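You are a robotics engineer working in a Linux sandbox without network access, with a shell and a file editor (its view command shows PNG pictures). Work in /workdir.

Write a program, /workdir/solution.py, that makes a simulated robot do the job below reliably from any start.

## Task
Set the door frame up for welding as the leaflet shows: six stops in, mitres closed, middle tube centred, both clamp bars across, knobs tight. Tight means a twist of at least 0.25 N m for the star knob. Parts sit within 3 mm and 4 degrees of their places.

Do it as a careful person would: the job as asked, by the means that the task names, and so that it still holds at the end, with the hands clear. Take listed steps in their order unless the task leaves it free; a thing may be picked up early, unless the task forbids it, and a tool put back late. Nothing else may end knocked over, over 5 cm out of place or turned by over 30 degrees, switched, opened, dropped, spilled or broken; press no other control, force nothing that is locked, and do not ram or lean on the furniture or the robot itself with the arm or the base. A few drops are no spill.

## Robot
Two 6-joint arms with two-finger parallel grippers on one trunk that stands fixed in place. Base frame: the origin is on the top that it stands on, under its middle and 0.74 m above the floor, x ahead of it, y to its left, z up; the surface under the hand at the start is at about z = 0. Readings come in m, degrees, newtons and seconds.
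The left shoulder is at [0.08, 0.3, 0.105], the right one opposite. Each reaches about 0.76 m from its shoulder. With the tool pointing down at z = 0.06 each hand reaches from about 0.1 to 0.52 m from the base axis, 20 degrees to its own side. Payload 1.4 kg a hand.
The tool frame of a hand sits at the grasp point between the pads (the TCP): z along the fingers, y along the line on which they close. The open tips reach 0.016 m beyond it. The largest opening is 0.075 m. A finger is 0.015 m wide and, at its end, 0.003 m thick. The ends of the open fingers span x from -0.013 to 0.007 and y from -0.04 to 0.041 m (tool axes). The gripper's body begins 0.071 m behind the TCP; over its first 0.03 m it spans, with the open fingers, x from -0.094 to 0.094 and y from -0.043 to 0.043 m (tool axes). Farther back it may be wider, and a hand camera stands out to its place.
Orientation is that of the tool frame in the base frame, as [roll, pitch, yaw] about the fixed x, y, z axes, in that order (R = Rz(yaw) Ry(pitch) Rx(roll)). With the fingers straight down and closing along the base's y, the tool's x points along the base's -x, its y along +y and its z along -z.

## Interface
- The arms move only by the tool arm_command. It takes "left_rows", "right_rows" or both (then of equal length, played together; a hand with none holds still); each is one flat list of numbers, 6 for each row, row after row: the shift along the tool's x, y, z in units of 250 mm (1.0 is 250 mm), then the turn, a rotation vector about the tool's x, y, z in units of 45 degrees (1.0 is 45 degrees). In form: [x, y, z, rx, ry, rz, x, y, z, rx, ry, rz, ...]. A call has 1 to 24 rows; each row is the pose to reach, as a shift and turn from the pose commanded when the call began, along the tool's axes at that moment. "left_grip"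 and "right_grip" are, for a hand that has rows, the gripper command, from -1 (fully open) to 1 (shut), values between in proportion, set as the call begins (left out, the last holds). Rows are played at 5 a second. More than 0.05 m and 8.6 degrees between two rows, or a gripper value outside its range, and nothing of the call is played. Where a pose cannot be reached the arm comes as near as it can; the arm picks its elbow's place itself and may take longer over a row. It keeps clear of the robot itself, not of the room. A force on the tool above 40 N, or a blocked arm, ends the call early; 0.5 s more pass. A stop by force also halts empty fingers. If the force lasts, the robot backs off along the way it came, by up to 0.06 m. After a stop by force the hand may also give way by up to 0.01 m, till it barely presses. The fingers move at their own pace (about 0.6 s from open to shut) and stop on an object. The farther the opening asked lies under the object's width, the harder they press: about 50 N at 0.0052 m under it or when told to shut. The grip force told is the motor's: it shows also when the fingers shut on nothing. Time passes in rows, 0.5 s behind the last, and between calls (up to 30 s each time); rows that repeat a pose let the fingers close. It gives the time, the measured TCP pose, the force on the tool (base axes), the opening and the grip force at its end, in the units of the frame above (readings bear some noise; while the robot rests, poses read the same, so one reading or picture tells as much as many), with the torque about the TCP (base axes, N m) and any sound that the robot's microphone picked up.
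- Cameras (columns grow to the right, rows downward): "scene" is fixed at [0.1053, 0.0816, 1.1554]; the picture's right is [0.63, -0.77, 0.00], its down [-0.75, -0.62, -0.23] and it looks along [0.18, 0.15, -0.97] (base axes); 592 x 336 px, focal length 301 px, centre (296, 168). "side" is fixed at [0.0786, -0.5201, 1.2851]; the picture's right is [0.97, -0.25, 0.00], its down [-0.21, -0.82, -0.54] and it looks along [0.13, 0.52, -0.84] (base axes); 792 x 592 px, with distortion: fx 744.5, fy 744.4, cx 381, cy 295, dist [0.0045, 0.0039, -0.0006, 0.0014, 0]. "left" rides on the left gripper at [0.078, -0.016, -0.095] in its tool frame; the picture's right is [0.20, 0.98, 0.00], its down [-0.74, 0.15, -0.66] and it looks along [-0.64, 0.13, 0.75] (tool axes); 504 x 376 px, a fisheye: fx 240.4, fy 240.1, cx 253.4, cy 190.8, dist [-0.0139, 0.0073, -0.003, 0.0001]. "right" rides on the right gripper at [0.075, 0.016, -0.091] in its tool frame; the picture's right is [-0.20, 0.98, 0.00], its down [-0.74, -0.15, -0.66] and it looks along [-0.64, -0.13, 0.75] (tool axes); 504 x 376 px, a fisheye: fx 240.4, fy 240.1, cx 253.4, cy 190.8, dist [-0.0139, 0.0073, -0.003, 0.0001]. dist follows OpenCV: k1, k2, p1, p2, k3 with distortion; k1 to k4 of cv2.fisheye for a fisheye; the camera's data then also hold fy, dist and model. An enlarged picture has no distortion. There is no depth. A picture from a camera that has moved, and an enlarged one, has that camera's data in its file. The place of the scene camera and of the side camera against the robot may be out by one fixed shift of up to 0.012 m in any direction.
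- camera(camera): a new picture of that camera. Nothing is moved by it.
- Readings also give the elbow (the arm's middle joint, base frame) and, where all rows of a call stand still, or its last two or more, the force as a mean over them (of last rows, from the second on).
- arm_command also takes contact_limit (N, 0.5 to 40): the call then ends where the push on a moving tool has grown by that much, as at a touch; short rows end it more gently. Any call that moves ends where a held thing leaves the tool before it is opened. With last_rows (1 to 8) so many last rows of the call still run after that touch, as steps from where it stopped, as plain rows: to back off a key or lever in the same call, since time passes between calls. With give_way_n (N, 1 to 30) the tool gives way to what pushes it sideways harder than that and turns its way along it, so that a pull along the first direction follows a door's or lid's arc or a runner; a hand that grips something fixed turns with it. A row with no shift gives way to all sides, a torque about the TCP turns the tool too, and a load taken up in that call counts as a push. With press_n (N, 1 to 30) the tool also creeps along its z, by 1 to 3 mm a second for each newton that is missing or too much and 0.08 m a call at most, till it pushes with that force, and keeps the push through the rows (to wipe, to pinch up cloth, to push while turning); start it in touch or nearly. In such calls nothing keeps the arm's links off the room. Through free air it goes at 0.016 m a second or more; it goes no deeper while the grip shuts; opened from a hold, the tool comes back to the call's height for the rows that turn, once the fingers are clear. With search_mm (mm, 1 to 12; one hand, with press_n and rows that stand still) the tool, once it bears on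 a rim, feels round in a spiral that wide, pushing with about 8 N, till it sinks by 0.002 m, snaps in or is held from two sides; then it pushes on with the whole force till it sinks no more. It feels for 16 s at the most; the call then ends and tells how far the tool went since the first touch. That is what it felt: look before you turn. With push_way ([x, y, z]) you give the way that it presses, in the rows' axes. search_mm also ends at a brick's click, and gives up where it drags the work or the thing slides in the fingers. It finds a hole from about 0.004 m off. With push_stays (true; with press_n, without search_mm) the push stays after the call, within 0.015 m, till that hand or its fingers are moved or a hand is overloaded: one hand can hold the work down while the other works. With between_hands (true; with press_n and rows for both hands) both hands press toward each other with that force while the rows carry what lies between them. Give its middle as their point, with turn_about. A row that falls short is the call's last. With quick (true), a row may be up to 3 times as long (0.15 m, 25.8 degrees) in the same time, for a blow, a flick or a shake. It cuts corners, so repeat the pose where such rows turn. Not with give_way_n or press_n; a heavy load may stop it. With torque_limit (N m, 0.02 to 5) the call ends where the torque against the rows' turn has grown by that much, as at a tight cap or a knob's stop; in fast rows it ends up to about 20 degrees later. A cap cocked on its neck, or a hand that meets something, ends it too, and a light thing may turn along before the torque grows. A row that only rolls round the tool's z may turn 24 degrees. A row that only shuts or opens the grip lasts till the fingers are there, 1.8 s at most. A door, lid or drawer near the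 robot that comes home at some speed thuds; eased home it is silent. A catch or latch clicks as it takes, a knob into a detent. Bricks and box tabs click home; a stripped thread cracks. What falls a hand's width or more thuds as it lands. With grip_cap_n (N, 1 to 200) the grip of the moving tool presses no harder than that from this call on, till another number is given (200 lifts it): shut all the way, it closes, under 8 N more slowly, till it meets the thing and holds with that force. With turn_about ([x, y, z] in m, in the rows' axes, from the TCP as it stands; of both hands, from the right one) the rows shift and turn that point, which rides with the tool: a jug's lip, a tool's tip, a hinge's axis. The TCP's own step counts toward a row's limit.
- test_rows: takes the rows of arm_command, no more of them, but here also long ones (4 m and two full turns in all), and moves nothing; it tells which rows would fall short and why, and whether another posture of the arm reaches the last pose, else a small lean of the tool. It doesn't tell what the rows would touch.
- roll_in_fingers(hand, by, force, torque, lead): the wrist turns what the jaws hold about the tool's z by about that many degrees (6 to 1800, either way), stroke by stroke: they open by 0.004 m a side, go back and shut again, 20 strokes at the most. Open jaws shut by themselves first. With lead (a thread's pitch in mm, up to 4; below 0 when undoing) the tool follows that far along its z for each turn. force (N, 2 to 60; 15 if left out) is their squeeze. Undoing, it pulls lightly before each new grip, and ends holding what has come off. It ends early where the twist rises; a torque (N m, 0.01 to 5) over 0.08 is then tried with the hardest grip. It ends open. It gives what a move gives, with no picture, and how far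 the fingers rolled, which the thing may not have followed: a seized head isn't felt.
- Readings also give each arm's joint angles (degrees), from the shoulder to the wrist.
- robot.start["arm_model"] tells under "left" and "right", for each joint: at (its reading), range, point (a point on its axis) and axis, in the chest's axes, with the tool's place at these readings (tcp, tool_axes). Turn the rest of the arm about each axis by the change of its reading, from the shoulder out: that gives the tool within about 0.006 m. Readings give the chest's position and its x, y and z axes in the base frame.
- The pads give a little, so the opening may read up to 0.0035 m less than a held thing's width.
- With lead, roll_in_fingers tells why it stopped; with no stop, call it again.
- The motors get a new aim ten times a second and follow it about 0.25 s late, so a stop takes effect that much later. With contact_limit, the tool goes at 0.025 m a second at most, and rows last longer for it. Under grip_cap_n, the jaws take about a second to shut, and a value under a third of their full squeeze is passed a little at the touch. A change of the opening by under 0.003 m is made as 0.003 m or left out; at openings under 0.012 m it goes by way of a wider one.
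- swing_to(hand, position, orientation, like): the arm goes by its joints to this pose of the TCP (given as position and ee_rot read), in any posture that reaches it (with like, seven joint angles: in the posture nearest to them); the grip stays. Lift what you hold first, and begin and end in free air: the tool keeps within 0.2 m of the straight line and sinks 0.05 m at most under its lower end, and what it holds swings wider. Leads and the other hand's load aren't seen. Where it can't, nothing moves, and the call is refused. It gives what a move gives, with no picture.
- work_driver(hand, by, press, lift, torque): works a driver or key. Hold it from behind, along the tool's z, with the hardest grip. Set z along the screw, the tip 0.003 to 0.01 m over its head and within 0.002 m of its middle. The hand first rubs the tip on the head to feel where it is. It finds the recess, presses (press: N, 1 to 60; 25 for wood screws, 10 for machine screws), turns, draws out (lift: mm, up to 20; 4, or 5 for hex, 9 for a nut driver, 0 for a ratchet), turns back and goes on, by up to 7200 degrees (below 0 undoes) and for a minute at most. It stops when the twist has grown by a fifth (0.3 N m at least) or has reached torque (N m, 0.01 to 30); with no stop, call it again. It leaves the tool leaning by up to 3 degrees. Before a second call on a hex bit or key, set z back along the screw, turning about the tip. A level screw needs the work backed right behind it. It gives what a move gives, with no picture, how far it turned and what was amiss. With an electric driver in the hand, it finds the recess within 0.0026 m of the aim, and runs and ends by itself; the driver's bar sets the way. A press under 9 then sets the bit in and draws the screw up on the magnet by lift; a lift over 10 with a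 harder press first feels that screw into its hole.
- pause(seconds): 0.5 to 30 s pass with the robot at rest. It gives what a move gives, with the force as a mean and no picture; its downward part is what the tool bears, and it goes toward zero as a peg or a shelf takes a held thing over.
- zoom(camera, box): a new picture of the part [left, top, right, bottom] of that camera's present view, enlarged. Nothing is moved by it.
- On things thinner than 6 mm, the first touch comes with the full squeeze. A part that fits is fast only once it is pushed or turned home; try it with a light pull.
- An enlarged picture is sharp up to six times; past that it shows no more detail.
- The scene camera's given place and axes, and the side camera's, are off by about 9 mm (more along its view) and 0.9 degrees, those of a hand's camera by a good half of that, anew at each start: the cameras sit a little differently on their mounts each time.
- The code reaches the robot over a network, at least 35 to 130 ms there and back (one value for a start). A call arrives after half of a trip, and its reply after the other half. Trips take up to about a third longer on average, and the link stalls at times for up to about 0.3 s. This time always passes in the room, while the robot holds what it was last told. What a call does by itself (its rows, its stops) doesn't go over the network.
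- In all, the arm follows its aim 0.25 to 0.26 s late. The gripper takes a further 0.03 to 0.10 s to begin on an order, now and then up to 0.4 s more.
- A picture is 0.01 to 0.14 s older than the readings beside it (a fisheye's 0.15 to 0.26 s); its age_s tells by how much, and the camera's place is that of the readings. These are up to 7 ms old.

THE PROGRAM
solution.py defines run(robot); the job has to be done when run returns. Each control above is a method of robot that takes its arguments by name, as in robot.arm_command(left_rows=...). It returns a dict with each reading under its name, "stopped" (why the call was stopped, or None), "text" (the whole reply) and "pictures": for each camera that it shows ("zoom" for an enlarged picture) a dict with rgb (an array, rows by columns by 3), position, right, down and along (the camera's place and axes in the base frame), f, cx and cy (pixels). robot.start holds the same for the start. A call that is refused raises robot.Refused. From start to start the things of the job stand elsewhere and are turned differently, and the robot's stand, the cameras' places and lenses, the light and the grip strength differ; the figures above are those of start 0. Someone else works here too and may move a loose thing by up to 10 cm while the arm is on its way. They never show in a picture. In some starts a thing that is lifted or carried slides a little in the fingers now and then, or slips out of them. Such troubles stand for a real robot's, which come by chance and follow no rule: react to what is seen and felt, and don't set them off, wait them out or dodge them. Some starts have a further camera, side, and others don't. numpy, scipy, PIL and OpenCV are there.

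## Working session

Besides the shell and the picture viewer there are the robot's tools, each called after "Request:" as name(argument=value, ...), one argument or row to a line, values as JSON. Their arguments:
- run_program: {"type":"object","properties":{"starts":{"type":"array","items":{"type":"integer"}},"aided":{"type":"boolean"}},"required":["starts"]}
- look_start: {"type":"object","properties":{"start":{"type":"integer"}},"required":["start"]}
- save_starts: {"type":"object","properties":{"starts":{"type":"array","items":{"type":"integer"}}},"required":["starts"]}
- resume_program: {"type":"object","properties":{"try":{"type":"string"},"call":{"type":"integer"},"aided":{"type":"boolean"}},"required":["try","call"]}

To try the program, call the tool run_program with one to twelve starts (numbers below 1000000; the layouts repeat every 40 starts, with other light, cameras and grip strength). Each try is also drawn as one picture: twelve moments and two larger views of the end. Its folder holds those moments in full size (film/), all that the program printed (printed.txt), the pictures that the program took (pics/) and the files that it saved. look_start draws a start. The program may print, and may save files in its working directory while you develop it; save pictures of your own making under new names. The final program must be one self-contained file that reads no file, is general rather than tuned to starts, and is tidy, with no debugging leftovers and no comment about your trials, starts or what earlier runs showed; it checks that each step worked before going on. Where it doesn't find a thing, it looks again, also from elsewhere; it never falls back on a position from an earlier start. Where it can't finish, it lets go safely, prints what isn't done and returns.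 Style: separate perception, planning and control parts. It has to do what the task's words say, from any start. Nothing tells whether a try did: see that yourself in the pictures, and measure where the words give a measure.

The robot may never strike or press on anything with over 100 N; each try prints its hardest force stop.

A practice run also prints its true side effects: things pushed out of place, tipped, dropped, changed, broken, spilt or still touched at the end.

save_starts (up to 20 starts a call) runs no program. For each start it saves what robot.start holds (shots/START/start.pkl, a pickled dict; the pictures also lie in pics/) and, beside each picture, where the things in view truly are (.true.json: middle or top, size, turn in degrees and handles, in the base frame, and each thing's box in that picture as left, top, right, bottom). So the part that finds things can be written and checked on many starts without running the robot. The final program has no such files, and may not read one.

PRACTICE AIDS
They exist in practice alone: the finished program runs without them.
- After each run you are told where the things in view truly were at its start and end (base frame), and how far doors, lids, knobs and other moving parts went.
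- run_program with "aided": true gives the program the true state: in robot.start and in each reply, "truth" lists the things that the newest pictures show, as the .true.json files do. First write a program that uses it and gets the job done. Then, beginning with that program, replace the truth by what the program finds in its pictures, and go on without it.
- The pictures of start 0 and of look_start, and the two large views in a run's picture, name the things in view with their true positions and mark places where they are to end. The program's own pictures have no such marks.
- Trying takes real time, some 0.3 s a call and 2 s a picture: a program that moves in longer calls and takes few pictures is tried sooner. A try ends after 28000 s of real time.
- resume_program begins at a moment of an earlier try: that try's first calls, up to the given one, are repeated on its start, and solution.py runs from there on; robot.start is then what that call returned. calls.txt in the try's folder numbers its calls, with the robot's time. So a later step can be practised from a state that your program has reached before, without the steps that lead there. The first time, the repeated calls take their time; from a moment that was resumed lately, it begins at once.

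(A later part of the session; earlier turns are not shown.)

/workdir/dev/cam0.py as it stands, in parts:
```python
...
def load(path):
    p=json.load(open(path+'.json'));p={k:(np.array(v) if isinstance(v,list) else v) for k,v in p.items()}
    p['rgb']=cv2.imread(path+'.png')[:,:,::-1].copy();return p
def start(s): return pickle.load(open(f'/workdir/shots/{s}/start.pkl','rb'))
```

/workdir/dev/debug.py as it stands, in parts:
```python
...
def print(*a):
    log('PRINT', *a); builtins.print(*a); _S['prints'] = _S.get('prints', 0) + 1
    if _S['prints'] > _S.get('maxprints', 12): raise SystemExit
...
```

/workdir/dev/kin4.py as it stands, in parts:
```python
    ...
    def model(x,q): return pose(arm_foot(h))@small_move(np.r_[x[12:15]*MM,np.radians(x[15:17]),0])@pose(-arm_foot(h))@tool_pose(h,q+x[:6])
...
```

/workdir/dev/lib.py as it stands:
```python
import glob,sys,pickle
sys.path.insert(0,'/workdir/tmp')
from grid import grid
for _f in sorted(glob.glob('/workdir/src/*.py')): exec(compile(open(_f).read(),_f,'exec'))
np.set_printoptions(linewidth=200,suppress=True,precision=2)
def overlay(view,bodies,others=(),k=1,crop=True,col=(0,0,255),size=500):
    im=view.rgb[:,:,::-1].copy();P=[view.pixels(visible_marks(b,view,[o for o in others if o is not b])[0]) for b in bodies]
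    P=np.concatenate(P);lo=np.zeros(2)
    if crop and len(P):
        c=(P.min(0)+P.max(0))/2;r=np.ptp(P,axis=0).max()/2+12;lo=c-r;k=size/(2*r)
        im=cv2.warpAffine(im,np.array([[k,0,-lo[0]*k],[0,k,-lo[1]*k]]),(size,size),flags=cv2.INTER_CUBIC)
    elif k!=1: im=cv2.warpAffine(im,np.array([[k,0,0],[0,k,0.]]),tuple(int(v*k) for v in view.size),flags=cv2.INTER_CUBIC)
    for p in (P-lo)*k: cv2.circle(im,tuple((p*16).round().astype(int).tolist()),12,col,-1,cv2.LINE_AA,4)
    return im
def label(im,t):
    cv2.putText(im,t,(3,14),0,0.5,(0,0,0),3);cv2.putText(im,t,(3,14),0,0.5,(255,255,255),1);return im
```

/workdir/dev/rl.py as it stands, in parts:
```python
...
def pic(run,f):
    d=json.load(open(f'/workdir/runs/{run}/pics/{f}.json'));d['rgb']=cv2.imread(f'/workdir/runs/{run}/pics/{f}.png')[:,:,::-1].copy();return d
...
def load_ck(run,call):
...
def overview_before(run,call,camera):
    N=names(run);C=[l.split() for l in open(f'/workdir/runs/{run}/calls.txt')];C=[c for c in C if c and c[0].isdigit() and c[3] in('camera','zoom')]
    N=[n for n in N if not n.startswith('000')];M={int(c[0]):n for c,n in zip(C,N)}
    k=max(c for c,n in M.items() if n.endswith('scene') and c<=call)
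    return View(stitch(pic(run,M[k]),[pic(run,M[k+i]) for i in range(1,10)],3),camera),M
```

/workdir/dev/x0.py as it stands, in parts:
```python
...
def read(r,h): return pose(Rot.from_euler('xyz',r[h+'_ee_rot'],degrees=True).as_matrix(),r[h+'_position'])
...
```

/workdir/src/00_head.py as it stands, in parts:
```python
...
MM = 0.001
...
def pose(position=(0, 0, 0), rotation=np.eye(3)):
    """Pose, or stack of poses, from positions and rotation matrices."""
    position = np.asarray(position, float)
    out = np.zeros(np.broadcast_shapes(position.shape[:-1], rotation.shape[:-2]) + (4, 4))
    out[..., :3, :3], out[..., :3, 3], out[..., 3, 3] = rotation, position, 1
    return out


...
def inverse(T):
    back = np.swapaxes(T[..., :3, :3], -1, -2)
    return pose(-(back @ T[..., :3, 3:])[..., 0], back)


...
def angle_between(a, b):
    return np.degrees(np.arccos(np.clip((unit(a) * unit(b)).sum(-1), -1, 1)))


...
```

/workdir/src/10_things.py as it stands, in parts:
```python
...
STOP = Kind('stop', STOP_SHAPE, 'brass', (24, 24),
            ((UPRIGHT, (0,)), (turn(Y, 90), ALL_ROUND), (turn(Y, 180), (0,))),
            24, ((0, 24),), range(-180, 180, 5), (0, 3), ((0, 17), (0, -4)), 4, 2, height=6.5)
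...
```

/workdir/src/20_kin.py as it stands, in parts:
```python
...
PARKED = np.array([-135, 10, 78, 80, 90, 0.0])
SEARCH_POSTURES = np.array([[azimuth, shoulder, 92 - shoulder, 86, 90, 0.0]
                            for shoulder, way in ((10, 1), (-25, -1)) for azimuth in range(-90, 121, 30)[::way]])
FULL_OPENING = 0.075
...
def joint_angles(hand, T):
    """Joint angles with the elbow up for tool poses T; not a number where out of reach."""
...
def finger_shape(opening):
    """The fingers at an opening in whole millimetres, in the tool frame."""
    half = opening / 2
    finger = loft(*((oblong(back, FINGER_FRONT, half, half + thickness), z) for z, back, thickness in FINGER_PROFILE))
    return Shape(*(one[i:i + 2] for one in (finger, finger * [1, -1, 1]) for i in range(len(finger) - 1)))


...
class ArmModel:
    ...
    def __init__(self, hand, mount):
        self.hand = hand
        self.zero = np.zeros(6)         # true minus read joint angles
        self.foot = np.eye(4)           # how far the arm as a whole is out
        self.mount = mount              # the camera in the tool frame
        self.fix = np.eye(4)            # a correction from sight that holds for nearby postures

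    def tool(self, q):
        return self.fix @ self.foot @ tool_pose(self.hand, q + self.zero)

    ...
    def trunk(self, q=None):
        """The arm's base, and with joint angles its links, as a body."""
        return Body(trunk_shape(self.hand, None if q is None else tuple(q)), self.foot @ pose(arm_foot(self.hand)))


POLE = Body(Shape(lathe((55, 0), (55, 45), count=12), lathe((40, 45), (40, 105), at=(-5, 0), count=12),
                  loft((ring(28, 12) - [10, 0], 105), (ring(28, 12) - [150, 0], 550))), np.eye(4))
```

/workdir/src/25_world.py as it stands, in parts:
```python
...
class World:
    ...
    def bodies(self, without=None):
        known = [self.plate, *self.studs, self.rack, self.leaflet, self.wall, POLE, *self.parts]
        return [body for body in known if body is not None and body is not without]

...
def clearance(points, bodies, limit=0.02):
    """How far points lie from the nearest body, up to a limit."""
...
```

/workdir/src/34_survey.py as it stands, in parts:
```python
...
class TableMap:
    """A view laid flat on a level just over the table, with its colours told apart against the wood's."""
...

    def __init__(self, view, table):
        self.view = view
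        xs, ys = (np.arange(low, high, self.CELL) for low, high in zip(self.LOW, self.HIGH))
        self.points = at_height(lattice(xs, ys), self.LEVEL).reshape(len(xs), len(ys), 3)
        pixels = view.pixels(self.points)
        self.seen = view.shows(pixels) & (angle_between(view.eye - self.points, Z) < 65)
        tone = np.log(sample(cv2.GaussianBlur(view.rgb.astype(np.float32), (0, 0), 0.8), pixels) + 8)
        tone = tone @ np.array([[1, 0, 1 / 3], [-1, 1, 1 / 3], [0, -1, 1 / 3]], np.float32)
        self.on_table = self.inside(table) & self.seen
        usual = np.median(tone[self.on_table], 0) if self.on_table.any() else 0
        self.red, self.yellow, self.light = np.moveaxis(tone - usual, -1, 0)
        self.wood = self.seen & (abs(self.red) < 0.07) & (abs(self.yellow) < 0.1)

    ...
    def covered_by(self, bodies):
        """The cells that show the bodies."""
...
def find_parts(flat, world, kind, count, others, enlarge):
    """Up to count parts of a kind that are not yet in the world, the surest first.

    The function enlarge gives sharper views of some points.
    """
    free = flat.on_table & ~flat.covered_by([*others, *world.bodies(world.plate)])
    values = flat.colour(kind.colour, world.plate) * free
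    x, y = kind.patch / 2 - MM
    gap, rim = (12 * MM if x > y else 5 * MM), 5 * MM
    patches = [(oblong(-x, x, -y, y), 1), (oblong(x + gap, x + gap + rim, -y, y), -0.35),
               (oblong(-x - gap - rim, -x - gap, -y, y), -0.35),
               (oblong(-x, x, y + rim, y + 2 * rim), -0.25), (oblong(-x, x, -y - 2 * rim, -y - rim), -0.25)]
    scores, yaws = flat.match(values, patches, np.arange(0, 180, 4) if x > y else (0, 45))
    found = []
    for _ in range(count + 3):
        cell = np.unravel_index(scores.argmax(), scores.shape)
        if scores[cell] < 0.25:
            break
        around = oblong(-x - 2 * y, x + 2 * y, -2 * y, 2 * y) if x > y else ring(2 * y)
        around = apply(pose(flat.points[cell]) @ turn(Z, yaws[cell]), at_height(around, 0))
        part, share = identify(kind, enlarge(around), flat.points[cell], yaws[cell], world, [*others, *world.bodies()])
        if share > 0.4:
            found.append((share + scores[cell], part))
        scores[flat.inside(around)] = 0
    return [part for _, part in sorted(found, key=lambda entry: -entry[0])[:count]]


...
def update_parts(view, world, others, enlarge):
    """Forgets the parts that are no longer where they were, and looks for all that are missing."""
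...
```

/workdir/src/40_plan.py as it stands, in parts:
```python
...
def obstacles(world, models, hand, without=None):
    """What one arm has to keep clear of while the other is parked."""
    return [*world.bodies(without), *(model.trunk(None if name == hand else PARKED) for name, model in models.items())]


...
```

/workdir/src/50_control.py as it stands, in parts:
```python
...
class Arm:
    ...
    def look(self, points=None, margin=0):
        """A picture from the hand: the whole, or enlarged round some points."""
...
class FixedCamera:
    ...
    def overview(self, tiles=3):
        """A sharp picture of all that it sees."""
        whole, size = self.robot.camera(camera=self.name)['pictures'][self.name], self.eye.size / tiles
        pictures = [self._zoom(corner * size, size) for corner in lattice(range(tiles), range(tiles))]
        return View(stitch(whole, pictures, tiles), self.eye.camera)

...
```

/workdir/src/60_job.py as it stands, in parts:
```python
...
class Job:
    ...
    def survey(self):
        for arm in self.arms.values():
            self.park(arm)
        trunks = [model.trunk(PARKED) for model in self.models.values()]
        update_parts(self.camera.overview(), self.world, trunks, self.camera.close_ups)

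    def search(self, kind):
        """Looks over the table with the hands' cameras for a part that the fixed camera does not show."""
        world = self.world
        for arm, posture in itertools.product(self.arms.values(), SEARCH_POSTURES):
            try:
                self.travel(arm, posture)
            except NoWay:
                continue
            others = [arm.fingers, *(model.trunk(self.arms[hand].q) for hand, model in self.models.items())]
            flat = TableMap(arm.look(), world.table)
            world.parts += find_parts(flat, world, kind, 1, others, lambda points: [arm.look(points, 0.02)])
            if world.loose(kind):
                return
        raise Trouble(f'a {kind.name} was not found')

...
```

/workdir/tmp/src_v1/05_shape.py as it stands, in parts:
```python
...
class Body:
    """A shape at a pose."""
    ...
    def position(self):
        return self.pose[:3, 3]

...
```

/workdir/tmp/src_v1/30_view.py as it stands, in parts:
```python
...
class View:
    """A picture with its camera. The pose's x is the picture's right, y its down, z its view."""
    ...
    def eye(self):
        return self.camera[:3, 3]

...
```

```bash
cd /workdir && cat src/50_control.py dev/debug.py
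```

```text
# ======================================================================================
# Control
# ======================================================================================

class Stopped(Trouble):
    """The robot ended a move early."""


def fewest_joints(J, error, scatter):
    """Joint changes that take most of an error away, using no joint whose scatter costs more than it gains."""
    best = (np.inf, None)
    for used in itertools.product((False, True), repeat=6):
        part = J * used
        change = np.linalg.solve(part.T @ part + 0.5 * np.eye(6), part.T @ error)
        cost = ((error - part @ change) ** 2).sum() + 0.4 * ((part * scatter) ** 2).sum() + 0.1 * sum(used) + 0.5 * change @ change
        if any(used) and cost < best[0]:
            best = (cost, change)
    return best[1]


class Arm:
    """Drives one arm by its joints and makes up for their friction and backlash.

    A joint trails its command by a lag that depends on the way it last moved, and the link
    trails the motor by the backlash. Joint angles in and out of this class are the links'.
    """
    LAG = np.array([[-0.42, -1.25, -1.40, -1.35, -1.0, -0.75], [0.42, 1.15, 0.90, 1.30, 1.0, 0.75]])
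    BACKLASH = np.array([0.135, 0.07, 0.04, 0.07, 0.15, 0.065])
    BREAKAWAY = np.array([0.25, 0.35, 0.30, 0.35, 0.30, 0.25])      # what a pulse needs beyond the lag
    SCATTER = np.array([0.10, 0.20, 0.27, 0.20, 0.10, 0.10])        # how far a pulse misses its aim
    REST = 0.75                                                     # share of the lag kept at rest
    ROW_SHIFT, ROW_TURN = 0.042, np.radians(7.8)

    def __init__(self, robot, hand):
        self.robot, self.hand = robot, hand
        self.read, self.play = np.zeros(6), np.zeros(6)     # the motors' angles, and the links' against them
        self._take(robot.start)
        self.eye = View(robot.start['pictures'][hand])
        self.model = ArmModel(hand, inverse(self.read_pose) @ self.eye.given)
        self.lag, self.breakaway = self.LAG.copy(), np.tile(self.BREAKAWAY, (2, 1))
        self.way, self.command = np.ones(6), self.read
        self.load = None            # the part in the fingers
        self.held = None            # its pose in the tool frame

    # ---- state

    def _take(self, reply):
        rotation = Rotation.from_euler('xyz', reply[self.hand + '_ee_rot'], degrees=True).as_matrix()
        self.read_pose = pose(reply[self.hand + '_position'], rotation)
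        read = joint_angles(self.hand, self.read_pose)
        if not np.isfinite(read).all():
            read = np.delete(np.array(reply[self.hand + '_joint angles'], float), 2)
        self.read, self.play = read, np.clip(self.play - 0.7 * (read - self.read), -self.BACKLASH, self.BACKLASH)
        self.width, self.twist, self.reply = reply[self.hand + '_width'], abs(reply[self.hand + '_ft_torque'][2]), reply

    @property
    def q(self):
        return self.read + self.play

    @property
    def tool(self):
        return self.model.tool(self.q)

    @property
    def load_pose(self):
        return self.tool @ self.held

    @property
    def holding(self):
        return self.load is not None and self.width > 0.008

    @property
    def parked(self):
        return abs(self.q - PARKED).max() < 4

    @property
    def fingers(self):
        return Body(finger_shape(round(self.width / MM)), self.tool)

    @staticmethod
    def _friction(q):
        """How the friction scales with the posture: the shoulder's grows with the reach."""
        scale = np.ones(6)
        scale[1] = 0.5 + 0.66 * np.sin(np.radians(q[1])) + 0.35 * np.sin(np.radians(q[1] + q[2] - ELBOW_BEND))
        return np.maximum(scale, 0.5)

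    def _command_for(self, q, share=1.0):
        return q + self.BACKLASH * self.way + share * np.where(self.way > 0, self.lag[1], self.lag[0]) * self._friction(q)

    # ---- calls

    def anchor(self):
        """Gives the arm an absolute command, from which the relative rows count. Needs free air."""
        q = np.clip(self.read, JOINT_MIN + 1, JOINT_MAX - 1)
        T = tool_pose(self.hand, q)
        with contextlib.suppress(self.robot.Refused):
            self._take(self.robot.swing_to(
                hand=self.hand, position=T[:3, 3].tolist(), like=np.insert(q, 2, 0).tolist(),
                orientation=Rotation.from_matrix(T[:3, :3]).as_euler('xyz', degrees=True).tolist()))
            self.command = q

    def _send(self, commands, **options):
        """Plays joint commands as rows, split where a row or a call would be too long."""
        joints = [self.command]
        for q in np.clip(commands, JOINT_MIN + 0.3, JOINT_MAX - 0.3):
            for count in itertools.count(1):
                between = np.linspace(joints[-1], q, count + 1)
                T = tool_pose(self.hand, between)
                steps = as_step(inverse(T[:-1]) @ T[1:])
                if norm(steps[:, :3]).max() < self.ROW_SHIFT and norm(steps[:, 3:]).max() < self.ROW_TURN:
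                    break
            joints += list(between[1:])
        joints = np.array(joints[1:])
        for batch in np.array_split(joints, -(-len(joints) // 18)):
            steps = as_step(inverse(tool_pose(self.hand, self.command)) @ tool_pose(self.hand, batch))
            rows = steps / np.repeat([0.25, np.pi / 4], 3)
            self._take(self.robot.arm_command(**{self.hand + '_rows': rows.ravel().tolist()}, **options))
            self.command = batch[-1]
            if self.reply['stopped']:
                self.command = self.read.copy()
                raise Stopped(self.reply['stopped'])

    # ---- moves

    def follow(self, path, free=True, **options):
        """Moves through joint angles; in free air the joints' lags are learnt from the outcome."""
        last, command, commands, travel = self.q, self.command, [], np.zeros(6)
        for q in path:
            moving, before = abs(q - last) > 0.08, self.way
            self.way = np.where(moving, np.sign(q - last), self.way)
            if (self.way != before).any() or not commands:
                commands.append(np.where(moving & ((self.way != before) | (not commands)),
                                         self._command_for(last, self.REST), command))
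            command = np.where(moving, self._command_for(q), command)
            commands.append(command)
            travel = travel * (self.way == before) + moving * abs(q - last)
            last = np.where(moving, q, last)
        self._send(commands + [command], **options)
        self.play = np.where(travel > 0.6, -self.BACKLASH * self.way, self.play)
        if free:
            seen = (self.command - self.read) / self._friction(self.read)
            for joint in np.flatnonzero(travel > 0.8):
                side = int(self.way[joint] > 0)
                usual = self.LAG[side, joint]
                self.lag[side, joint] += 0.3 * (np.clip(seen[joint], usual - 0.8, usual + 0.8) - self.lag[side, joint])

    def move_to(self, tool, step=0.012, **options):
        self.follow(straight(self.model, self.tool, tool, step), **options)

    def rise(self):
        """Goes straight up to the hover, as far as the arm reaches."""
        path = self.model.solve(raised(self.tool, np.linspace(0, HOVER, 5)[1:]))
        self.follow(path[np.isfinite(path).all(1)])

    def angle_about(self, axis, tool):
        """How far the tool has gone clockwise from a pose about the z of another."""
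        return -heading((inverse(axis) @ self.tool @ inverse(tool) @ axis)[:3, 0])

    def circle(self, axis, tool, angle, step=4, **options):
        """Goes round the z of one pose until the tool stands clockwise by an angle from another."""
        now = self.angle_about(axis, tool)
        angles = np.linspace(now, angle, int(abs(angle - now) / step) + 2)[1:]
        path = self.model.solve(axis @ turn(Z, -angles) @ inverse(axis) @ tool)
        if not np.isfinite(path).all():
            raise Trouble('a place is out of reach')
        self.follow(path, **options)

    def nudge(self, change):
        """Moves joints by fractions of a degree: a short pulse breaks each loose, friction stops it."""
        before, moving = self.q, change != 0
        self.way = np.where(moving, np.sign(change), self.way)
        side, joints = (self.way > 0).astype(int), np.arange(6)
        rest = np.where(moving, self._command_for(before, self.REST), self.command)
        pulse = self._command_for(before + 1.2 * change) + self.way * self.breakaway[side, joints]
        after = self._command_for(before + change, self.REST)
        self._send([rest, np.where(moving, pulse, rest), np.where(moving, after, rest)])
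        short = (change - (self.q - before)) * self.way
        self.breakaway[side, joints] += moving * np.clip(0.6 * short, -0.15, 0.15)
        self.breakaway = np.clip(self.breakaway, -0.3, 0.9)

    def settle(self, target, point=None, shift=0.5 * MM, height=MM, lean=0.6, spin=0.4, rounds=20, sight=None):
        """Brings the tool to a pose, judged at a point that rides with it. Tells whether it got there.

        The function sight, if given, corrects the arm's model before the pose counts as reached.
        """
        point = target[:3, 3] if point is None else point
        scale, confirmed = np.array([shift, shift, height, lean, lean, spin]), sight is None
        for _ in range(rounds):
            wanted = target @ inverse(self.tool)
            here = apply(inverse(wanted), point[None])[0]
            error = np.r_[point - here, np.degrees(as_step(wanted)[3:])] / scale
            if max(norm(error[:2]), abs(error[2]), norm(error[3:5]), abs(error[5])) > 1:
                J = self.model.jacobian(self.q, here) / scale[:, None]
                self.nudge(np.clip(fewest_joints(J, error, self.SCATTER), -2, 2))
                confirmed = sight is None
            elif confirmed:
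                return True
            else:
                sight()
                confirmed = True
        return False

    def carry_to(self, at, step=0.012, **options):
        self.move_to(at @ inverse(self.held), step, **options)

    def settle_load(self, at, **precision):
        return self.settle(at @ inverse(self.held), at[:3, 3], **precision)

    def set_opening(self, opening, rows=4, **options):
        self._send([self.command] * rows, **{self.hand + '_grip': 1 - 2 * min(opening / FULL_OPENING, 1)}, **options)

    def grip(self, part, hold):
        """Shuts the fingers on a part, which they centre and turn to lie along them."""
        self.set_opening(0)
        self.load = part
        off = as_step(inverse(self.tool) @ part.pose @ hold.grasp)
        self.held = small_move(off * [1, 0, 1, 0, 1, 0]) @ inverse(hold.grasp)
        if abs(self.width + 1.5 * MM - hold.width) > 6 * MM:
            self.release(hold.opening, part.pose)
            raise Trouble(f'the fingers missed a {part.kind.name}')

    def release(self, opening, at):
        self.load.pose, self.load = at, None
        self.set_opening(opening)

    # ---- pictures

    def look(self, points=None, margin=0):
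        """A picture from the hand: the whole, or enlarged round some points."""
        camera = self.eye.camera = self.tool @ self.model.mount
        if points is None:
            picture = self.robot.camera(camera=self.hand)['pictures'][self.hand]
        else:
            pixels, border = self.eye.pixels(points), margin / self.eye.pixel_size(points).mean()
            low = np.clip(pixels.min(0) - border, 0, self.eye.size - 20)
            high = np.clip(pixels.max(0) + border, low + 20, self.eye.size)
            picture = self.robot.zoom(camera=self.hand, box=[*map(float, low), *map(float, high)])['pictures']['zoom']
        return View(picture, camera)


class FixedCamera:
    """Takes enlarged pictures with a camera that overlooks the table."""

    def __init__(self, robot, name):
        self.robot, self.name, self.eye = robot, name, View(robot.start['pictures'][name])

    def _zoom(self, corner, size):
        return self.robot.zoom(camera=self.name, box=np.r_[corner, corner + size].tolist())['pictures']['zoom']

    def overview(self, tiles=3):
        """A sharp picture of all that it sees."""
        whole, size = self.robot.camera(camera=self.name)['pictures'][self.name], self.eye.size / tiles
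        pictures = [self._zoom(corner * size, size) for corner in lattice(range(tiles), range(tiles))]
        return View(stitch(whole, pictures, tiles), self.eye.camera)

    def close_ups(self, points):
        """The sharpest pictures that it gives of some points, in tiles."""
        pixels, size = self.eye.pixels(points), self.eye.size / 6
        counts = np.minimum(np.ceil(np.ptp(pixels, axis=0) / size), 6).astype(int)
        first = np.clip((pixels.min(0) + pixels.max(0) - counts * size) / 2, 0, self.eye.size - counts * size)
        return [View(self._zoom(first + corner * size, size), self.eye.camera) for corner in lattice(*map(range, counts))]


# ---- development hooks
import pickle, time, traceback, builtins
np.set_printoptions(linewidth=200, suppress=True, precision=2)
_LOG = open('log.txt', 'w'); _S = dict(n=0, depth=0, t=0., calls=0, job=None, ims=[], sheet=0)
def log(*a):
    builtins.print('%5.0f %4d' % (_S['t'], _S['calls']), ' ' * _S['depth'], *a, file=_LOG, flush=True)
def print(*a):
    log('PRINT', *a); builtins.print(*a); _S['prints'] = _S.get('prints', 0) + 1
    if _S['prints'] > _S.get('maxprints', 12): raise SystemExit
def _st(T):
    s = as_step(T); return np.r_[s[:3] * 1e3, np.degrees(s[3:])].round(1)
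def _wrap(cls, name, before=None, after=None):
    f = getattr(cls, name)
    def g(self, *a, **k):
        if before: log(name, before(self, *a, **k))
        _S['depth'] += 1
        try: r = f(self, *a, **k)
        finally: _S['depth'] -= 1
        if after: log(name, '->', after(self, r, *a, **k))
        return r
    setattr(cls, name, g)
def _overlay(view, body, others, size=300):
    P = view.pixels(visible_marks(body, view, others)[0]); k = size / view.size.max()
    im = np.zeros((size, size, 3), np.uint8); r = cv2.resize(view.rgb[:, :, ::-1], None, fx=k, fy=k, interpolation=cv2.INTER_AREA); im[:r.shape[0], :r.shape[1]] = r[:size, :size]
    for p in (P + .5) * k - .5: cv2.circle(im, tuple((p * 16).round().astype(int).tolist()), 8, (0, 0, 255), -1, cv2.LINE_AA, 4)
    return im
def _flush():
    ims = _S['ims']
    if not ims: return
    ims += [ims[0] * 0] * (-len(ims) % 5)
    cv2.imwrite('sheet%02d.jpg' % _S['sheet'], np.vstack([np.hstack(ims[i:i + 5]) for i in range(0, len(ims), 5)])); _S['sheet'] += 1; _S['ims'] = []
_fit = fit_body
def fit_body(body, views, spread, others=(), *a, **k):
    p, s = _fit(body, views, spread, others, *a, **k); _S['share'] = s
    if views[0].size.max() < 600 and _S.get('ready') and not _S.get('quiet'):
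        name = getattr(getattr(body, 'kind', None), 'name', 'plate'); _S['n'] += 1
        log('fit#%d' % _S['n'], name, 'share %.2f' % s, 'moved', np.r_[(p[:3, 3] - body.position) * 1e3, _st(p @ inverse(body.pose))[3:]].round(1))
        im = _overlay(views[0], Body(body.shape, p), others); cv2.putText(im, '%d %.2f' % (_S['n'], s), (3, 14), 0, .5, (255, 0, 0), 2); _S['ims'].append(im)
        if len(_S['ims']) == 20: _flush()
    return p, s
def _take_after(self, reply, f=Arm._take):
    f(self, reply); _S['t'] = reply.get('time', 0)
    if reply.get('stopped'): log('STOPPED', reply['stopped'])
    for line in reply.get('text', '').split('\n'):
        if 'sound' in line or 'heard' in line: log('SOUND', line[:200])
Arm._take = _take_after
def _err(arm, T): return 'err', np.r_[(arm.tool - T)[:3, 3] * 1e3, _st(arm.tool @ inverse(T))[3:]].round(1), 'F', arm.reply[arm.hand + '_force']
def _fmt(t): return ' '.join(map(str, t))
_wrap(Arm, 'move_to', after=lambda s, r, T, *a, **k: _fmt(_err(s, T)))
_wrap(Arm, 'settle', after=lambda s, r, T, *a, **k: _fmt((r, *_err(s, T))))
_wrap(Arm, 'set_opening', after=lambda s, r, o, *a, **k: '%.1f w %.1f' % (o * 1e3, s.width * 1e3))
def _h(s, h): return '%s %s %s at %s lean %d gap %d q %s' % (h.hand, h.site.kind.name, h.site.seat, (h.at[:3, 3] * 1e3).round(), angle_between(h.tool[:3, 2], -Z), round((h.opening - h.width) * 1e3), s.models[h.hand].solve(h.tool).round())
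_wrap(Job, 'move', before=lambda s, a, b: _h(s, a) + ' ==> ' + _h(s, b))
_wrap(Job, 'sink', before=lambda *a: '', after=lambda s, r, *a: r)
def _parts(s, *a): return ' '.join('%s%s%s' % (p.kind.name.replace(' ', '')[:5], (p.position * 1e3).round().astype(int).tolist(), '+' if p.seat else '') for p in s.world.parts) + ' n=%d' % len(s.world.parts)
def _seated(s):
    out = []
    for p in s.world.parts:
        if p.seat and p.kind is not STOP:
            seat = s.world.seat_pose(p.kind, p.seat); T = p.pose @ p.kind.twins; T = T[(T[:, :3, 0] @ seat[:3, 0]).argmax()]
            e = np.r_[(inverse(s.world.plate.pose) @ T)[:2, 3] * 1e3, _st(inverse(seat) @ T)[5]]
            out.append('%s(%.1f %.1f %.1f|%.1f)' % (p.kind.name[:3], *e, misfit(p.kind, p.pose, seat) * 1e3))
    return ' '.join(out)
def _loose(s): return ' '.join('%s%s' % (p.kind.name.replace(' ', '')[:5], (p.position * 1e3).round().astype(int).tolist()) for p in s.world.parts if not p.seat)
def _surveyed(s, r):
    now = _loose(s); before = _S.get('loose', ''); _S['loose'] = now
    new = ' '.join(x for x in now.replace(', ', ',').split() if x not in before.replace(', ', ',').split())
    _save(s)
    return 'n=%d new: %s seated: %s' % (len(s.world.parts), new, _seated(s))
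_wrap(Job, 'survey', after=_surveyed)
_KINDS = {k.name: k for k, _ in STEPS}
def _save(job, extra=None):
    w = job.world; fix = lambda d: {k: v for k, v in d.items() if isinstance(v, (np.ndarray, float, int, str, type(None)))}
    st = dict(extra=extra, scene=job.camera.eye.camera, settings={(k.name, n): v for (k, n), v in w.settings.items()}, more=dict(tight=w.tight, failures=w.failures, empty_places=w.empty_places), table=w.table, furn={n: getattr(w, n) and getattr(w, n).pose for n in ('plate', 'rack', 'leaflet', 'wall')},
              parts=[(p.kind.name, fix(vars(p))) for p in w.parts], pics={n: dict(v.picture, rgb=v.rgb.shape) for n, v in [('scene', job.camera.eye)] + [(h, a.eye) for h, a in job.arms.items()]},
              arms={h: (fix(vars(a)), fix(vars(a.model)), a.load and w.parts.index(a.load)) for h, a in job.arms.items()})
    pickle.dump(st, open('ck_%d.pkl' % _S['calls'], 'wb'))
def _restore(robot, blob, calls):
    import base64; st = pickle.loads(base64.b64decode(blob)); _S.update(calls=calls, ready=1)
    start = dict(robot.start); start['pictures'] = {n: dict(p, rgb=np.zeros(p['rgb'], np.uint8)) for n, p in st['pics'].items()}
    for h in HANDS:
        for k, v in (('_position', [.4, 0, .1]), ('_ee_rot', [180, 0, 180]), ('_width', 0), ('_ft_torque', [0, 0, 0]), ('_joint angles', [0] * 7)): start.setdefault(h + k, v)
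    robot.start = start; job = Job(robot); job.camera = FixedCamera(robot, 'scene'); job.camera.eye.camera = st['scene']; w = job.world = World(st['furn']['plate']); w.table = st['table']
    vars(w).update(st['more']); w.settings.update({(_KINDS[k], n): v for (k, n), v in st['settings'].items()})
    for n, shape in (('rack', RACK), ('leaflet', LEAFLET), ('wall', WALL)):
        if st['furn'][n] is not None: setattr(w, n, Body(shape, st['furn'][n]))
    for name, d in st['parts']: w.parts.append(Part(_KINDS[name], d['pose'])); vars(w.parts[-1]).update(d)
    for h, (a, m, load) in st['arms'].items():
        arm = job.arms[h]; vars(arm).update(a); vars(arm.model).update(m); arm.load = None if load is None else w.parts[load]
    return job, st['extra']
_so = Job.screw_on
def _screw(self, arm, hold):
    _save(self, dict(hand=hold.hand, at=hold.at, grasp=hold.grasp, width=hold.width, opening=hold.opening)); log('screw_on', arm.q, _st(inverse(hold.at) @ arm.load_pose)); return _so(self, arm, hold)
Job.screw_on = _screw
_DATA = []
_pl = Arm._send
def _play(self, commands, **k):
    r0, c0 = self.read, self.command
    try: _pl(self, commands, **k)
    finally: _DATA.append((self.hand, self.load and self.load.kind.name, _S.get('in'), r0, c0, self.read, self.command, self.way.copy(), np.array(commands)[-3:]))
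Arm._send = _play
def _tag(name):
    f = getattr(Arm, name)
    def g(self, *a, **k):
        _S['in'] = name + ('' if k.get('free', True) else '!')
        try: return f(self, *a, **k)
        finally: _S['in'] = None
    setattr(Arm, name, g)
_tag('follow'); _tag('nudge')
_wrap(Job, 'get_ready', after=lambda s, r: (_S.update(ready=1), _fmt((s.world.plate.position, _parts(s))))[1])
_wrap(Job, 'stroke', after=lambda s, r, arm, axis, tool: _fmt((r, 'angle %.0f twist %.2f w %.1f' % (arm.angle_about(axis, tool), arm.twist, arm.width * 1e3))))
_wrap(Job, 'rake', before=lambda s, r: _fmt((r.hand, r.part.kind.name, (r.start[:3, 3] * 1e3).round(), (r.end[:3, 3] * 1e3).round())))
_wrap(Job, 'grip_in_seat', before=lambda *a: '')
_wrap(Job, 'search', before=lambda s, k: k.name)
_TN = dict(zip((k for k, _ in STEPS), ('round stop', 'long frame tube', 'short frame tube', 'middle tube', 'clamp bar', 'star knob')))
def _versus(job, part, T):
    if not _S.get('truth'): return ''
    P = job.world.plate; true_plate = np.r_[(P.position[:2] / .05).round() * .05, PLATE_TOP]; L = inverse(P.pose) @ T
    c = [(norm(t['centre'] - true_plate - L[:3, 3]), t) for t in _S['truth'] if t['name'] == _TN[part.kind]]
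    if not c: return ''
    t = min(c, key=lambda e: e[0])[1]; d = t['centre'] - true_plate - L[:3, 3]
    return d * 1e3, (t['yaw'] - heading(L[:3, 0]) + 45) % 90 - 45, L
def _guided(job, r, arm, at, slack):
    v = _versus(job, arm.load, arm.load_pose)
    if not v: return ''
    Rt = (inverse(job.world.plate.pose) @ arm.tool)[:3, :3]
    return 'TRUTH %s %s true-believed %s yaw %.1f tool %s at %s lean %d' % (arm.hand, arm.load.kind.name.replace(' ', '_'), v[0].round(1), v[1], (v[0] @ Rt).round(1), (v[2][:3, 3] * 1e3).round(1), angle_between(arm.tool[:3, 2], -Z))
_wrap(Job, 'guide', after=_guided)
_co = TableMap.colour_of
def _colour_of(self, part, *a):
    c = _co(self, part, *a); _S.setdefault('seatc', []).append('%s%.0f/%.0f' % (part.kind.name[0], 100 * _S['share'], 100 * c)); return c
TableMap.colour_of = _colour_of
_up = update_parts
def update_parts(*a):
    _S.update(quiet=1, seatc=[]); _up(*a); _S['quiet'] = 0; log('seats', *_S['seatc'])
_cal = calibrate
def calibrate(model, sightings, rest):
    e = _cal(model, sightings, rest); log('calibrate', model.hand, len(sightings), '%.2f' % e, model.zero, model.foot[:3, 3] * 1e3); return e
class _Robot:
    def __init__(self, r): self._r = r
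    def __getattr__(self, n):
        v = getattr(self._r, n)
        if n in ('start', 'Refused'): return v
        def g(*a, **k):
            _S['calls'] += 1; r = v(*a, **k)
            if r.get('pictures'): _S['truth'] = r.get('truth'); _S['pic'] = r['pictures']
            return r
        return g
_run = run
def run(robot):
    t0 = time.time()
    try: globals().get('_resume', _run)(_Robot(robot))
    except SystemExit: log('exit')
    except Exception: log(traceback.format_exc()); builtins.print(traceback.format_exc()[-600:])
    log('END real %.0f cpu %.0f' % (time.time() - t0, time.process_time())); _flush(); pickle.dump(_DATA, open('moves.pkl', 'wb'))
```

```bash
cd /workdir && cat tmp/t35.py dev/rl.py tp.sh ls.sh r.sh; ls runs | tail -12
```

```text
exec(open('/workdir/dev/rl.py').read())
run='025_start35';w,ms,st=load_ck(run,357);v,M=overview_before(run,357,st['scene'])
p0=st['pics'];ims=[]
for c in [c for c in M if 357<c<416 and not M[c].endswith('zoom')]:
    h=M[c].split('_')[1];P=pic(run,M[c]);V=View(P);S=pickle.load(open('/workdir/shots/35/start.pkl','rb'))
    m0=inverse(pose(S[h+'_position'],Rotation.from_euler('xyz',S[h+'_ee_rot'],degrees=True).as_matrix()))@View(S['pictures'][h]).given
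    q=joint_angles(h,V.given@inverse(m0));ms[h].fix=np.eye(4);T=ms[h].tool(q);V.camera=T@ms[h].mount
    if h=='left': continue
    others=[Body(finger_shape(40),T)]
    flat=TableMap(V,w.table);free=flat.on_table&~flat.covered_by([*others,*w.bodies(w.plate)])
    f2=flat.covered_by([ms[h].trunk(q)])
    r=find_parts(flat,w,STOP,2,others,lambda pts:[V])
    print(c,h,q.round(),free.sum(),(free&~f2).sum(),[(p.position.round(3),p.pose[2,2].round()) for p in r])
    im=V.rgb[:,:,::-1].copy()
    for p in V.pixels(np.array([[.155,-.128,.02],[.098,-.474,.02]])): cv2.circle(im,tuple(p.round().astype(int).tolist()),16,(0,0,255),1)
    ims.append(label(cv2.resize(im,(300,224)),str(c)))
ims+=[ims[0]*0]*(-len(ims)%4)
cv2.imwrite('/workdir/tmp/a.jpg',np.vstack([np.hstack(ims[i:i+4]) for i in range(0,len(ims),4)]))
exec(open('/workdir/dev/lib.py').read())
import json,time,os
def pic(run,f):
    d=json.load(open(f'/workdir/runs/{run}/pics/{f}.json'));d['rgb']=cv2.imread(f'/workdir/runs/{run}/pics/{f}.png')[:,:,::-1].copy();return d
def names(run): return sorted((os.path.basename(f)[:-5] for f in glob.glob(f'/workdir/runs/{run}/pics/*.json') if 'true' not in f),key=lambda n:int(n.split('_')[0]))
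def first_overview(run):
    N=names(run);i=[k for k,n in enumerate(N) if n.endswith('scene') and not n.startswith('000')][0]
    return View(stitch(pic(run,N[i]),[pic(run,n) for n in N[i+1:i+10]],3))
_KINDS={k.name:k for k,_ in STEPS}
def load_ck(run,call):
    st=pickle.load(open(f'/workdir/runs/{run}/ck_{call}.pkl','rb'));w=World(st['furn']['plate']);w.table=st['table']
    for n,shape in (('rack',RACK),('leaflet',LEAFLET),('wall',WALL)):
        if st['furn'][n] is not None: setattr(w,n,Body(shape,st['furn'][n]))
    for name,d in st['parts']: w.parts.append(Part(_KINDS[name],d['pose'])); vars(w.parts[-1]).update(d)
    vars(w).update(st['more']); w.settings.update({(_KINDS[k], n): v for (k, n), v in st['settings'].items()})
    ms={}
    for h,(a,m,load) in st['arms'].items(): ms[h]=ArmModel(h,None); vars(ms[h]).update(m)
    return w,ms,st
def overview_before(run,call,camera):
    N=names(run);C=[l.split() for l in open(f'/workdir/runs/{run}/calls.txt')];C=[c for c in C if c and c[0].isdigit() and c[3] in('camera','zoom')]
    N=[n for n in N if not n.startswith('000')];M={int(c[0]):n for c,n in zip(C,N)}
    k=max(c for c,n in M.items() if n.endswith('scene') and c<=call)
    return View(stitch(pic(run,M[k]),[pic(run,M[k+i]) for i in range(1,10)],3),camera),M
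#!/bin/sh
cd /workdir; python3 dev/tplan.py $(seq 0 2 38) > tmp/pa0.txt 2>&1 &
python3 dev/tplan.py $(seq 1 2 39) > tmp/pa1.txt 2>&1; wait; cat tmp/pa0.txt tmp/pa1.txt | sort -n > tmp/plan_all.txt
grep -E "FAIL|NOPATH|RAKE|MISS|Error|line" tmp/plan_all.txt | sed -E 's/ [slhmk][LR][0-9]+\/[0-9]+( |$)/ /g; s/ [slhmk][LR][0-9]+\/[0-9]+( |$)/ /g' | cut -c1-220
#!/bin/sh
# condensed log: ls.sh RUNDIR
grep -E " move | rake |PRINT|sink ->|survey|STOPPED|SOUND|END|calibrate|Error|search|stroke -> True|grip_in_seat|File" $1/log.txt | sed -E 's/ q \[[^]]*\]//g; s/new:.*seated://; s/ +/ /g; s/lean/L/g; s/ gap 16//g; s/None at//g' | cut -c1-${2:-170}
#!/bin/sh
# r.sh RUNDIR CALL [script with def _body(job, extra)]
python3 - "$@" > tmp/resume.py <<'PY'
import sys,base64
print('_BLOB = %r' % base64.b64encode(open('%s/ck_%s.pkl' % (sys.argv[1], sys.argv[2]), 'rb').read()))
print(open(sys.argv[3]).read() if len(sys.argv) > 3 else 'def _body(job, extra): job.work()')
print('def _resume(robot): _body(*_restore(robot, _BLOB, %s))' % sys.argv[2])
PY
./b.sh tmp/resume.py
017_start2
018_start2
019_start2
020_start2
021_start2
022_start2
023_start2
024_start6
025_start10
025_start14
025_start27
025_start35
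```

```bash
cd /workdir && cat > tmp/t35.py <<'E'
exec(open('/workdir/dev/rl.py').read())
run='025_start35';w,ms,st=load_ck(run,357);v,M=overview_before(run,357,st['scene'])
S=pickle.load(open('/workdir/shots/35/start.pkl','rb'))
for c in [c for c in M if 357<c<416 and not M[c].endswith('zoom')]:
    h=M[c].split('_')[1];P=pic(run,M[c]);V=View(P)
    m0=inverse(pose(S[h+'_position'],Rotation.from_euler('xyz',S[h+'_ee_rot'],degrees=True).as_matrix()))@View(S['pictures'][h]).given
    q=joint_angles(h,V.given@inverse(m0));ms[h].fix=np.eye(4);T=ms[h].tool(q);V.camera=T@ms[h].mount
    others=[Body(finger_shape(40),T),*(m.trunk(None if n==h else PARKED) for n,m in ms.items())]
    flat=TableMap(V,w.table);free=flat.on_table&~flat.covered_by([*others,*w.bodies(w.plate)])
    r=find_parts(flat,w,STOP,2,others,lambda pts:[V])
    print(c,h,q.round(),V.eye.round(2),V.camera[:3,2].round(2),free.sum(),[(p.position.round(3),p.pose[2,2].round(),angle_between(V.eye-p.position,Z).round()) for p in r])
E
python3 tmp/t35.py
```

```text
359 left [-90.   8.  82.  86.  89.  -0.] [0.08 0.48 0.27] [-0.13  0.63 -0.77] 2927 []
361 left [-60.  10.  83.  86.  90.   0.] [0.17 0.45 0.27] [ 0.16  0.59 -0.79] 19008 []
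363 left [-30.  10.  82.  86.  90.   0.] [0.23 0.38 0.27] [ 0.44  0.43 -0.79] 39668 []
365 left [ 0. 10. 82. 86. 89. -0.] [0.25 0.28 0.27] [ 0.6   0.14 -0.79] 50940 []
367 left [30. 10. 82. 86. 90. -1.] [0.21 0.2  0.27] [ 0.59 -0.17 -0.79] 74294 [(array([ 0.15, -0.12,  0.02]), np.float64(1.0), np.float64(52.0)), (array([ 0.15, -0.12,  0.02]), np.float64(1.0), np.float64(52.0))]
369 left [60. 11. 80. 86. 90.  0.] [0.14 0.13 0.27] [ 0.43 -0.44 -0.78] 71294 [(array([ 0.16, -0.13,  0.02]), np.float64(1.0), np.float64(46.0)), (array([ 0.16, -0.13,  0.02]), np.float64(1.0), np.float64(46.0))]
371 left [119. -25. 117.  86.  90.  -1.] [0.03 0.28 0.25] [-0.17 -0.59 -0.79] 33737 [(array([ 0.17, -0.17,  0.01]), np.float64(0.0), np.float64(63.0)), (array([ 0.15, -0.14,  0.01]), np.float64(0.0), np.float64(61.0))]
373 left [ 90. -24. 118.  86.  90.   1.] [0.04 0.27 0.25] [ 0.15 -0.57 -0.81] 40687 [(array([ 0.16, -0.14,  0.02]), np.float64(1.0), np.float64(62.0)), (array([ 0.16, -0.14,  0.01]), np.float64(0.0), np.float64(61.0))]
375 left [ 60. -25. 117.  86.  91.   0.] [0.06 0.27 0.25] [ 0.44 -0.45 -0.78] 50561 []
377 left [ 30. -25. 118.  86.  90.  -1.] [0.07 0.28 0.25] [ 0.57 -0.17 -0.8 ] 51450 [(array([ 0.15, -0.12,  0.02]), np.float64(1.0), np.float64(61.0)), (array([ 0.15, -0.12,  0.02]), np.float64(1.0), np.float64(60.0))]
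379 left [ -1. -25. 117.  86.  90.  -0.] [0.09 0.28 0.25] [ 0.59  0.15 -0.79] 43126 []
381 left [-30. -25. 117.  86.  90.   1.] [0.09 0.3  0.25] [ 0.44  0.43 -0.79] 32465 []
383 left [-60. -24. 116.  86.  90.  -1.] [0.09 0.32 0.25] [ 0.18  0.58 -0.79] 28334 []
385 left [-91. -25. 117.  85.  90.  -0.] [0.07 0.33 0.25] [-0.16  0.61 -0.78] 12606 []
389 right [-90.  11.  83.  86.  90.  -0.] [ 0.04 -0.5   0.27] [-0.16 -0.67 -0.72] 36836 []
391 right [-60.  10.  81.  87.  90.   0.] [ 0.14 -0.46  0.27] [ 0.2  -0.69 -0.7 ] 61104 [(array([ 0.09, -0.48,  0.02]), np.float64(1.0), np.float64(11.0))]
393 right [-30.  10.  81.  86.  90.  -1.] [ 0.2  -0.39  0.27] [ 0.53 -0.49 -0.7 ] 67536 [(array([ 0.1 , -0.48,  0.02]), np.float64(1.0), np.float64(29.0))]
395 right [ 0. 10. 82. 85. 90. -0.] [ 0.22 -0.29  0.27] [ 0.7  -0.17 -0.69] 71714 []
397 right [30. 10. 82. 86. 90.  0.] [ 0.19 -0.19  0.27] [ 0.69  0.2  -0.7 ] 72421 []
399 right [60.  9. 83. 86. 90. -1.] [ 0.11 -0.13  0.27] [ 0.49  0.52 -0.7 ] 56477 [(array([ 0.16, -0.13,  0.02]), np.float64(1.0), np.float64(11.0))]
401 right [120. -25. 117.  86.  90.   0.] [-0.01 -0.28  0.25] [-0.2   0.69 -0.7 ] 33433 [(array([ 0.16, -0.12,  0.02]), np.float64(1.0), np.float64(45.0)), (array([ 0.15, -0.12,  0.02]), np.float64(1.0), np.float64(45.0))]
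403 right [ 90. -25. 117.  86.  91.  -0.] [ 0.01 -0.27  0.25] [ 0.17  0.7  -0.69] 41045 [(array([ 0.49, -0.22,  0.01]), np.float64(0.0), np.float64(64.0)), (array([0.32, 0.04, 0.01]), np.float64(0.0), np.float64(61.0))]
405 right [ 60. -25. 117.  86.  90.   0.] [ 0.03 -0.26  0.25] [ 0.5   0.51 -0.7 ] 48458 [(array([ 0.16, -0.13,  0.02]), np.float64(1.0), np.float64(39.0)), (array([ 0.17, -0.11,  0.01]), np.float64(0.0), np.float64(41.0))]
407 right [ 30. -24. 117.  86.  90.  -0.] [ 0.05 -0.27  0.25] [ 0.68  0.21 -0.7 ] 65053 [(array([ 0.16, -0.13,  0.02]), np.float64(1.0), np.float64(37.0)), (array([ 0.1 , -0.48,  0.02]), np.float64(1.0), np.float64(43.0))]
409 right [ -0. -25. 117.  87.  91.   1.] [ 0.06 -0.28  0.25] [ 0.69 -0.2  -0.7 ] 71714 [(array([ 0.1 , -0.48,  0.02]), np.float64(1.0), np.float64(41.0)), (array([ 0.15, -0.13,  0.02]), np.float64(1.0), np.float64(38.0))]
411 right [-30. -25. 116.  86.  90.  -0.] [ 0.07 -0.31  0.25] [ 0.52 -0.49 -0.69] 65375 [(array([ 0.1 , -0.48,  0.02]), np.float64(1.0), np.float64(37.0)), (array([ 0.1 , -0.48,  0.02]), np.float64(1.0), np.float64(37.0))]
413 right [-60. -26. 117.  86.  90.   1.] [ 0.06 -0.32  0.25] [ 0.2  -0.7  -0.69] 52276 [(array([ 0.1 , -0.48,  0.02]), np.float64(1.0), np.float64(35.0)), (array([ 0.1 , -0.48,  0.02]), np.float64(1.0), np.float64(35.0))]
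415 right [-91. -25. 118.  86.  90.  -1.] [ 0.04 -0.34  0.25] [-0.16 -0.69 -0.71] 41775 [(array([ 0.09, -0.48,  0.02]), np.float64(1.0), np.float64(33.0))]
```

```bash
cd /workdir && python3 - <<'E'
import re
def sub(f,a,b):
    s=open(f).read(); assert s.count(a)==1,(f,a,s.count(a)); open(f,'w').write(s.replace(a,b))
sub('src/60_job.py','''            others = [arm.fingers, *(model.trunk(self.arms[hand].q) for hand, model in self.models.items())]
            flat = TableMap(arm.look(), world.table)
''','''            others, flat = [arm.fingers, *trunks(self.models, arm.hand)], TableMap(arm.look(), world.table, 48)
''')
sub('src/60_job.py','''        trunks = [model.trunk(PARKED) for model in self.models.values()]
        update_parts(self.camera.overview(), self.world, trunks, self.camera.close_ups)''','''        update_parts(self.camera.overview(), self.world, trunks(self.models), self.camera.close_ups)''')
sub('src/40_plan.py','''    return [*world.bodies(without), *(model.trunk(None if name == hand else PARKED) for name, model in models.items())]''','''    return [*world.bodies(without), *trunks(models, hand)]''')
sub('src/20_kin.py','''POLE = Body(''','''def trunks(models, away=None):
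    """The parked arms as bodies; of an arm that is away, only the base."""
    return [model.trunk(None if hand == away else PARKED) for hand, model in models.items()]


POLE = Body(''')
sub('src/20_kin.py','''for shoulder, way in ((10, 1), (-25, -1)) for''','''for shoulder, way in ((-25, 1), (10, -1), (32, 1)) for''')
sub('src/34_survey.py','''    def __init__(self, view, table):''','''    def __init__(self, view, table, slant=65):''')
sub('src/34_survey.py','''self.points, Z) < 65)''','''self.points, Z) < slant)''')
sub('src/34_survey.py','''        if share > 0.4:
            found.append''','''        if share > 0.4 and clearance(part.position, world.parts) > 5 * MM:
            found.append''')
E
./b.sh && time ./tp.sh
```

```text
2167 solution.py
4 y0.25 15 t20/1.5 sL0/0 lL10/10 hL0/0* cL20/20 RAKER28/100 cR10/10* cL0/0 
6 y-0.25 15 t12/1.7 sR0/0 lL30/30 cR0/0 RAKER28/99 cR0/0 kR40/40* 
9 y-0.15 15 t13/2.4 sR0/0 sR0/0* hR10/10 hL0/0* cR10/10 RAKER28/99 cR0/0 
10 y0.25 15 t42/3.1 sL5/5 sR0/0* sL45/45* hL0/0 RAKEL20/100 cL10/10 cL30/30 kR0/0* 
17 y0.15 15 t18/1.9 sL0/0 sR0/0* lL20/20* mL0/0 cL10/10 RAKER20/69 cR20/20 kR0/0* kR10/10* 
23 y0.25 14 t8/1.9 sL10/10 MISSING stop
26 y0.25 15 t20/2.1 sL0/0 lL30/30 hL0/0* cL20/20 RAKER20/99 cR0/0* cL0/0 kR0/0* 
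27 y0.25 15 t16/1.5 sL0/0 RAKEL28/99 hL0/0* cR10/10* cL0/0 cR10/10* cL0/0 
32 y0.25 15 t14/1.4 sL0/0 RAKEL10/70 mL0/0 cL10/10 cL30/30 kR50/50* 
real	4m59.895s
user	9m47.028s
sys	0m1.208s
```

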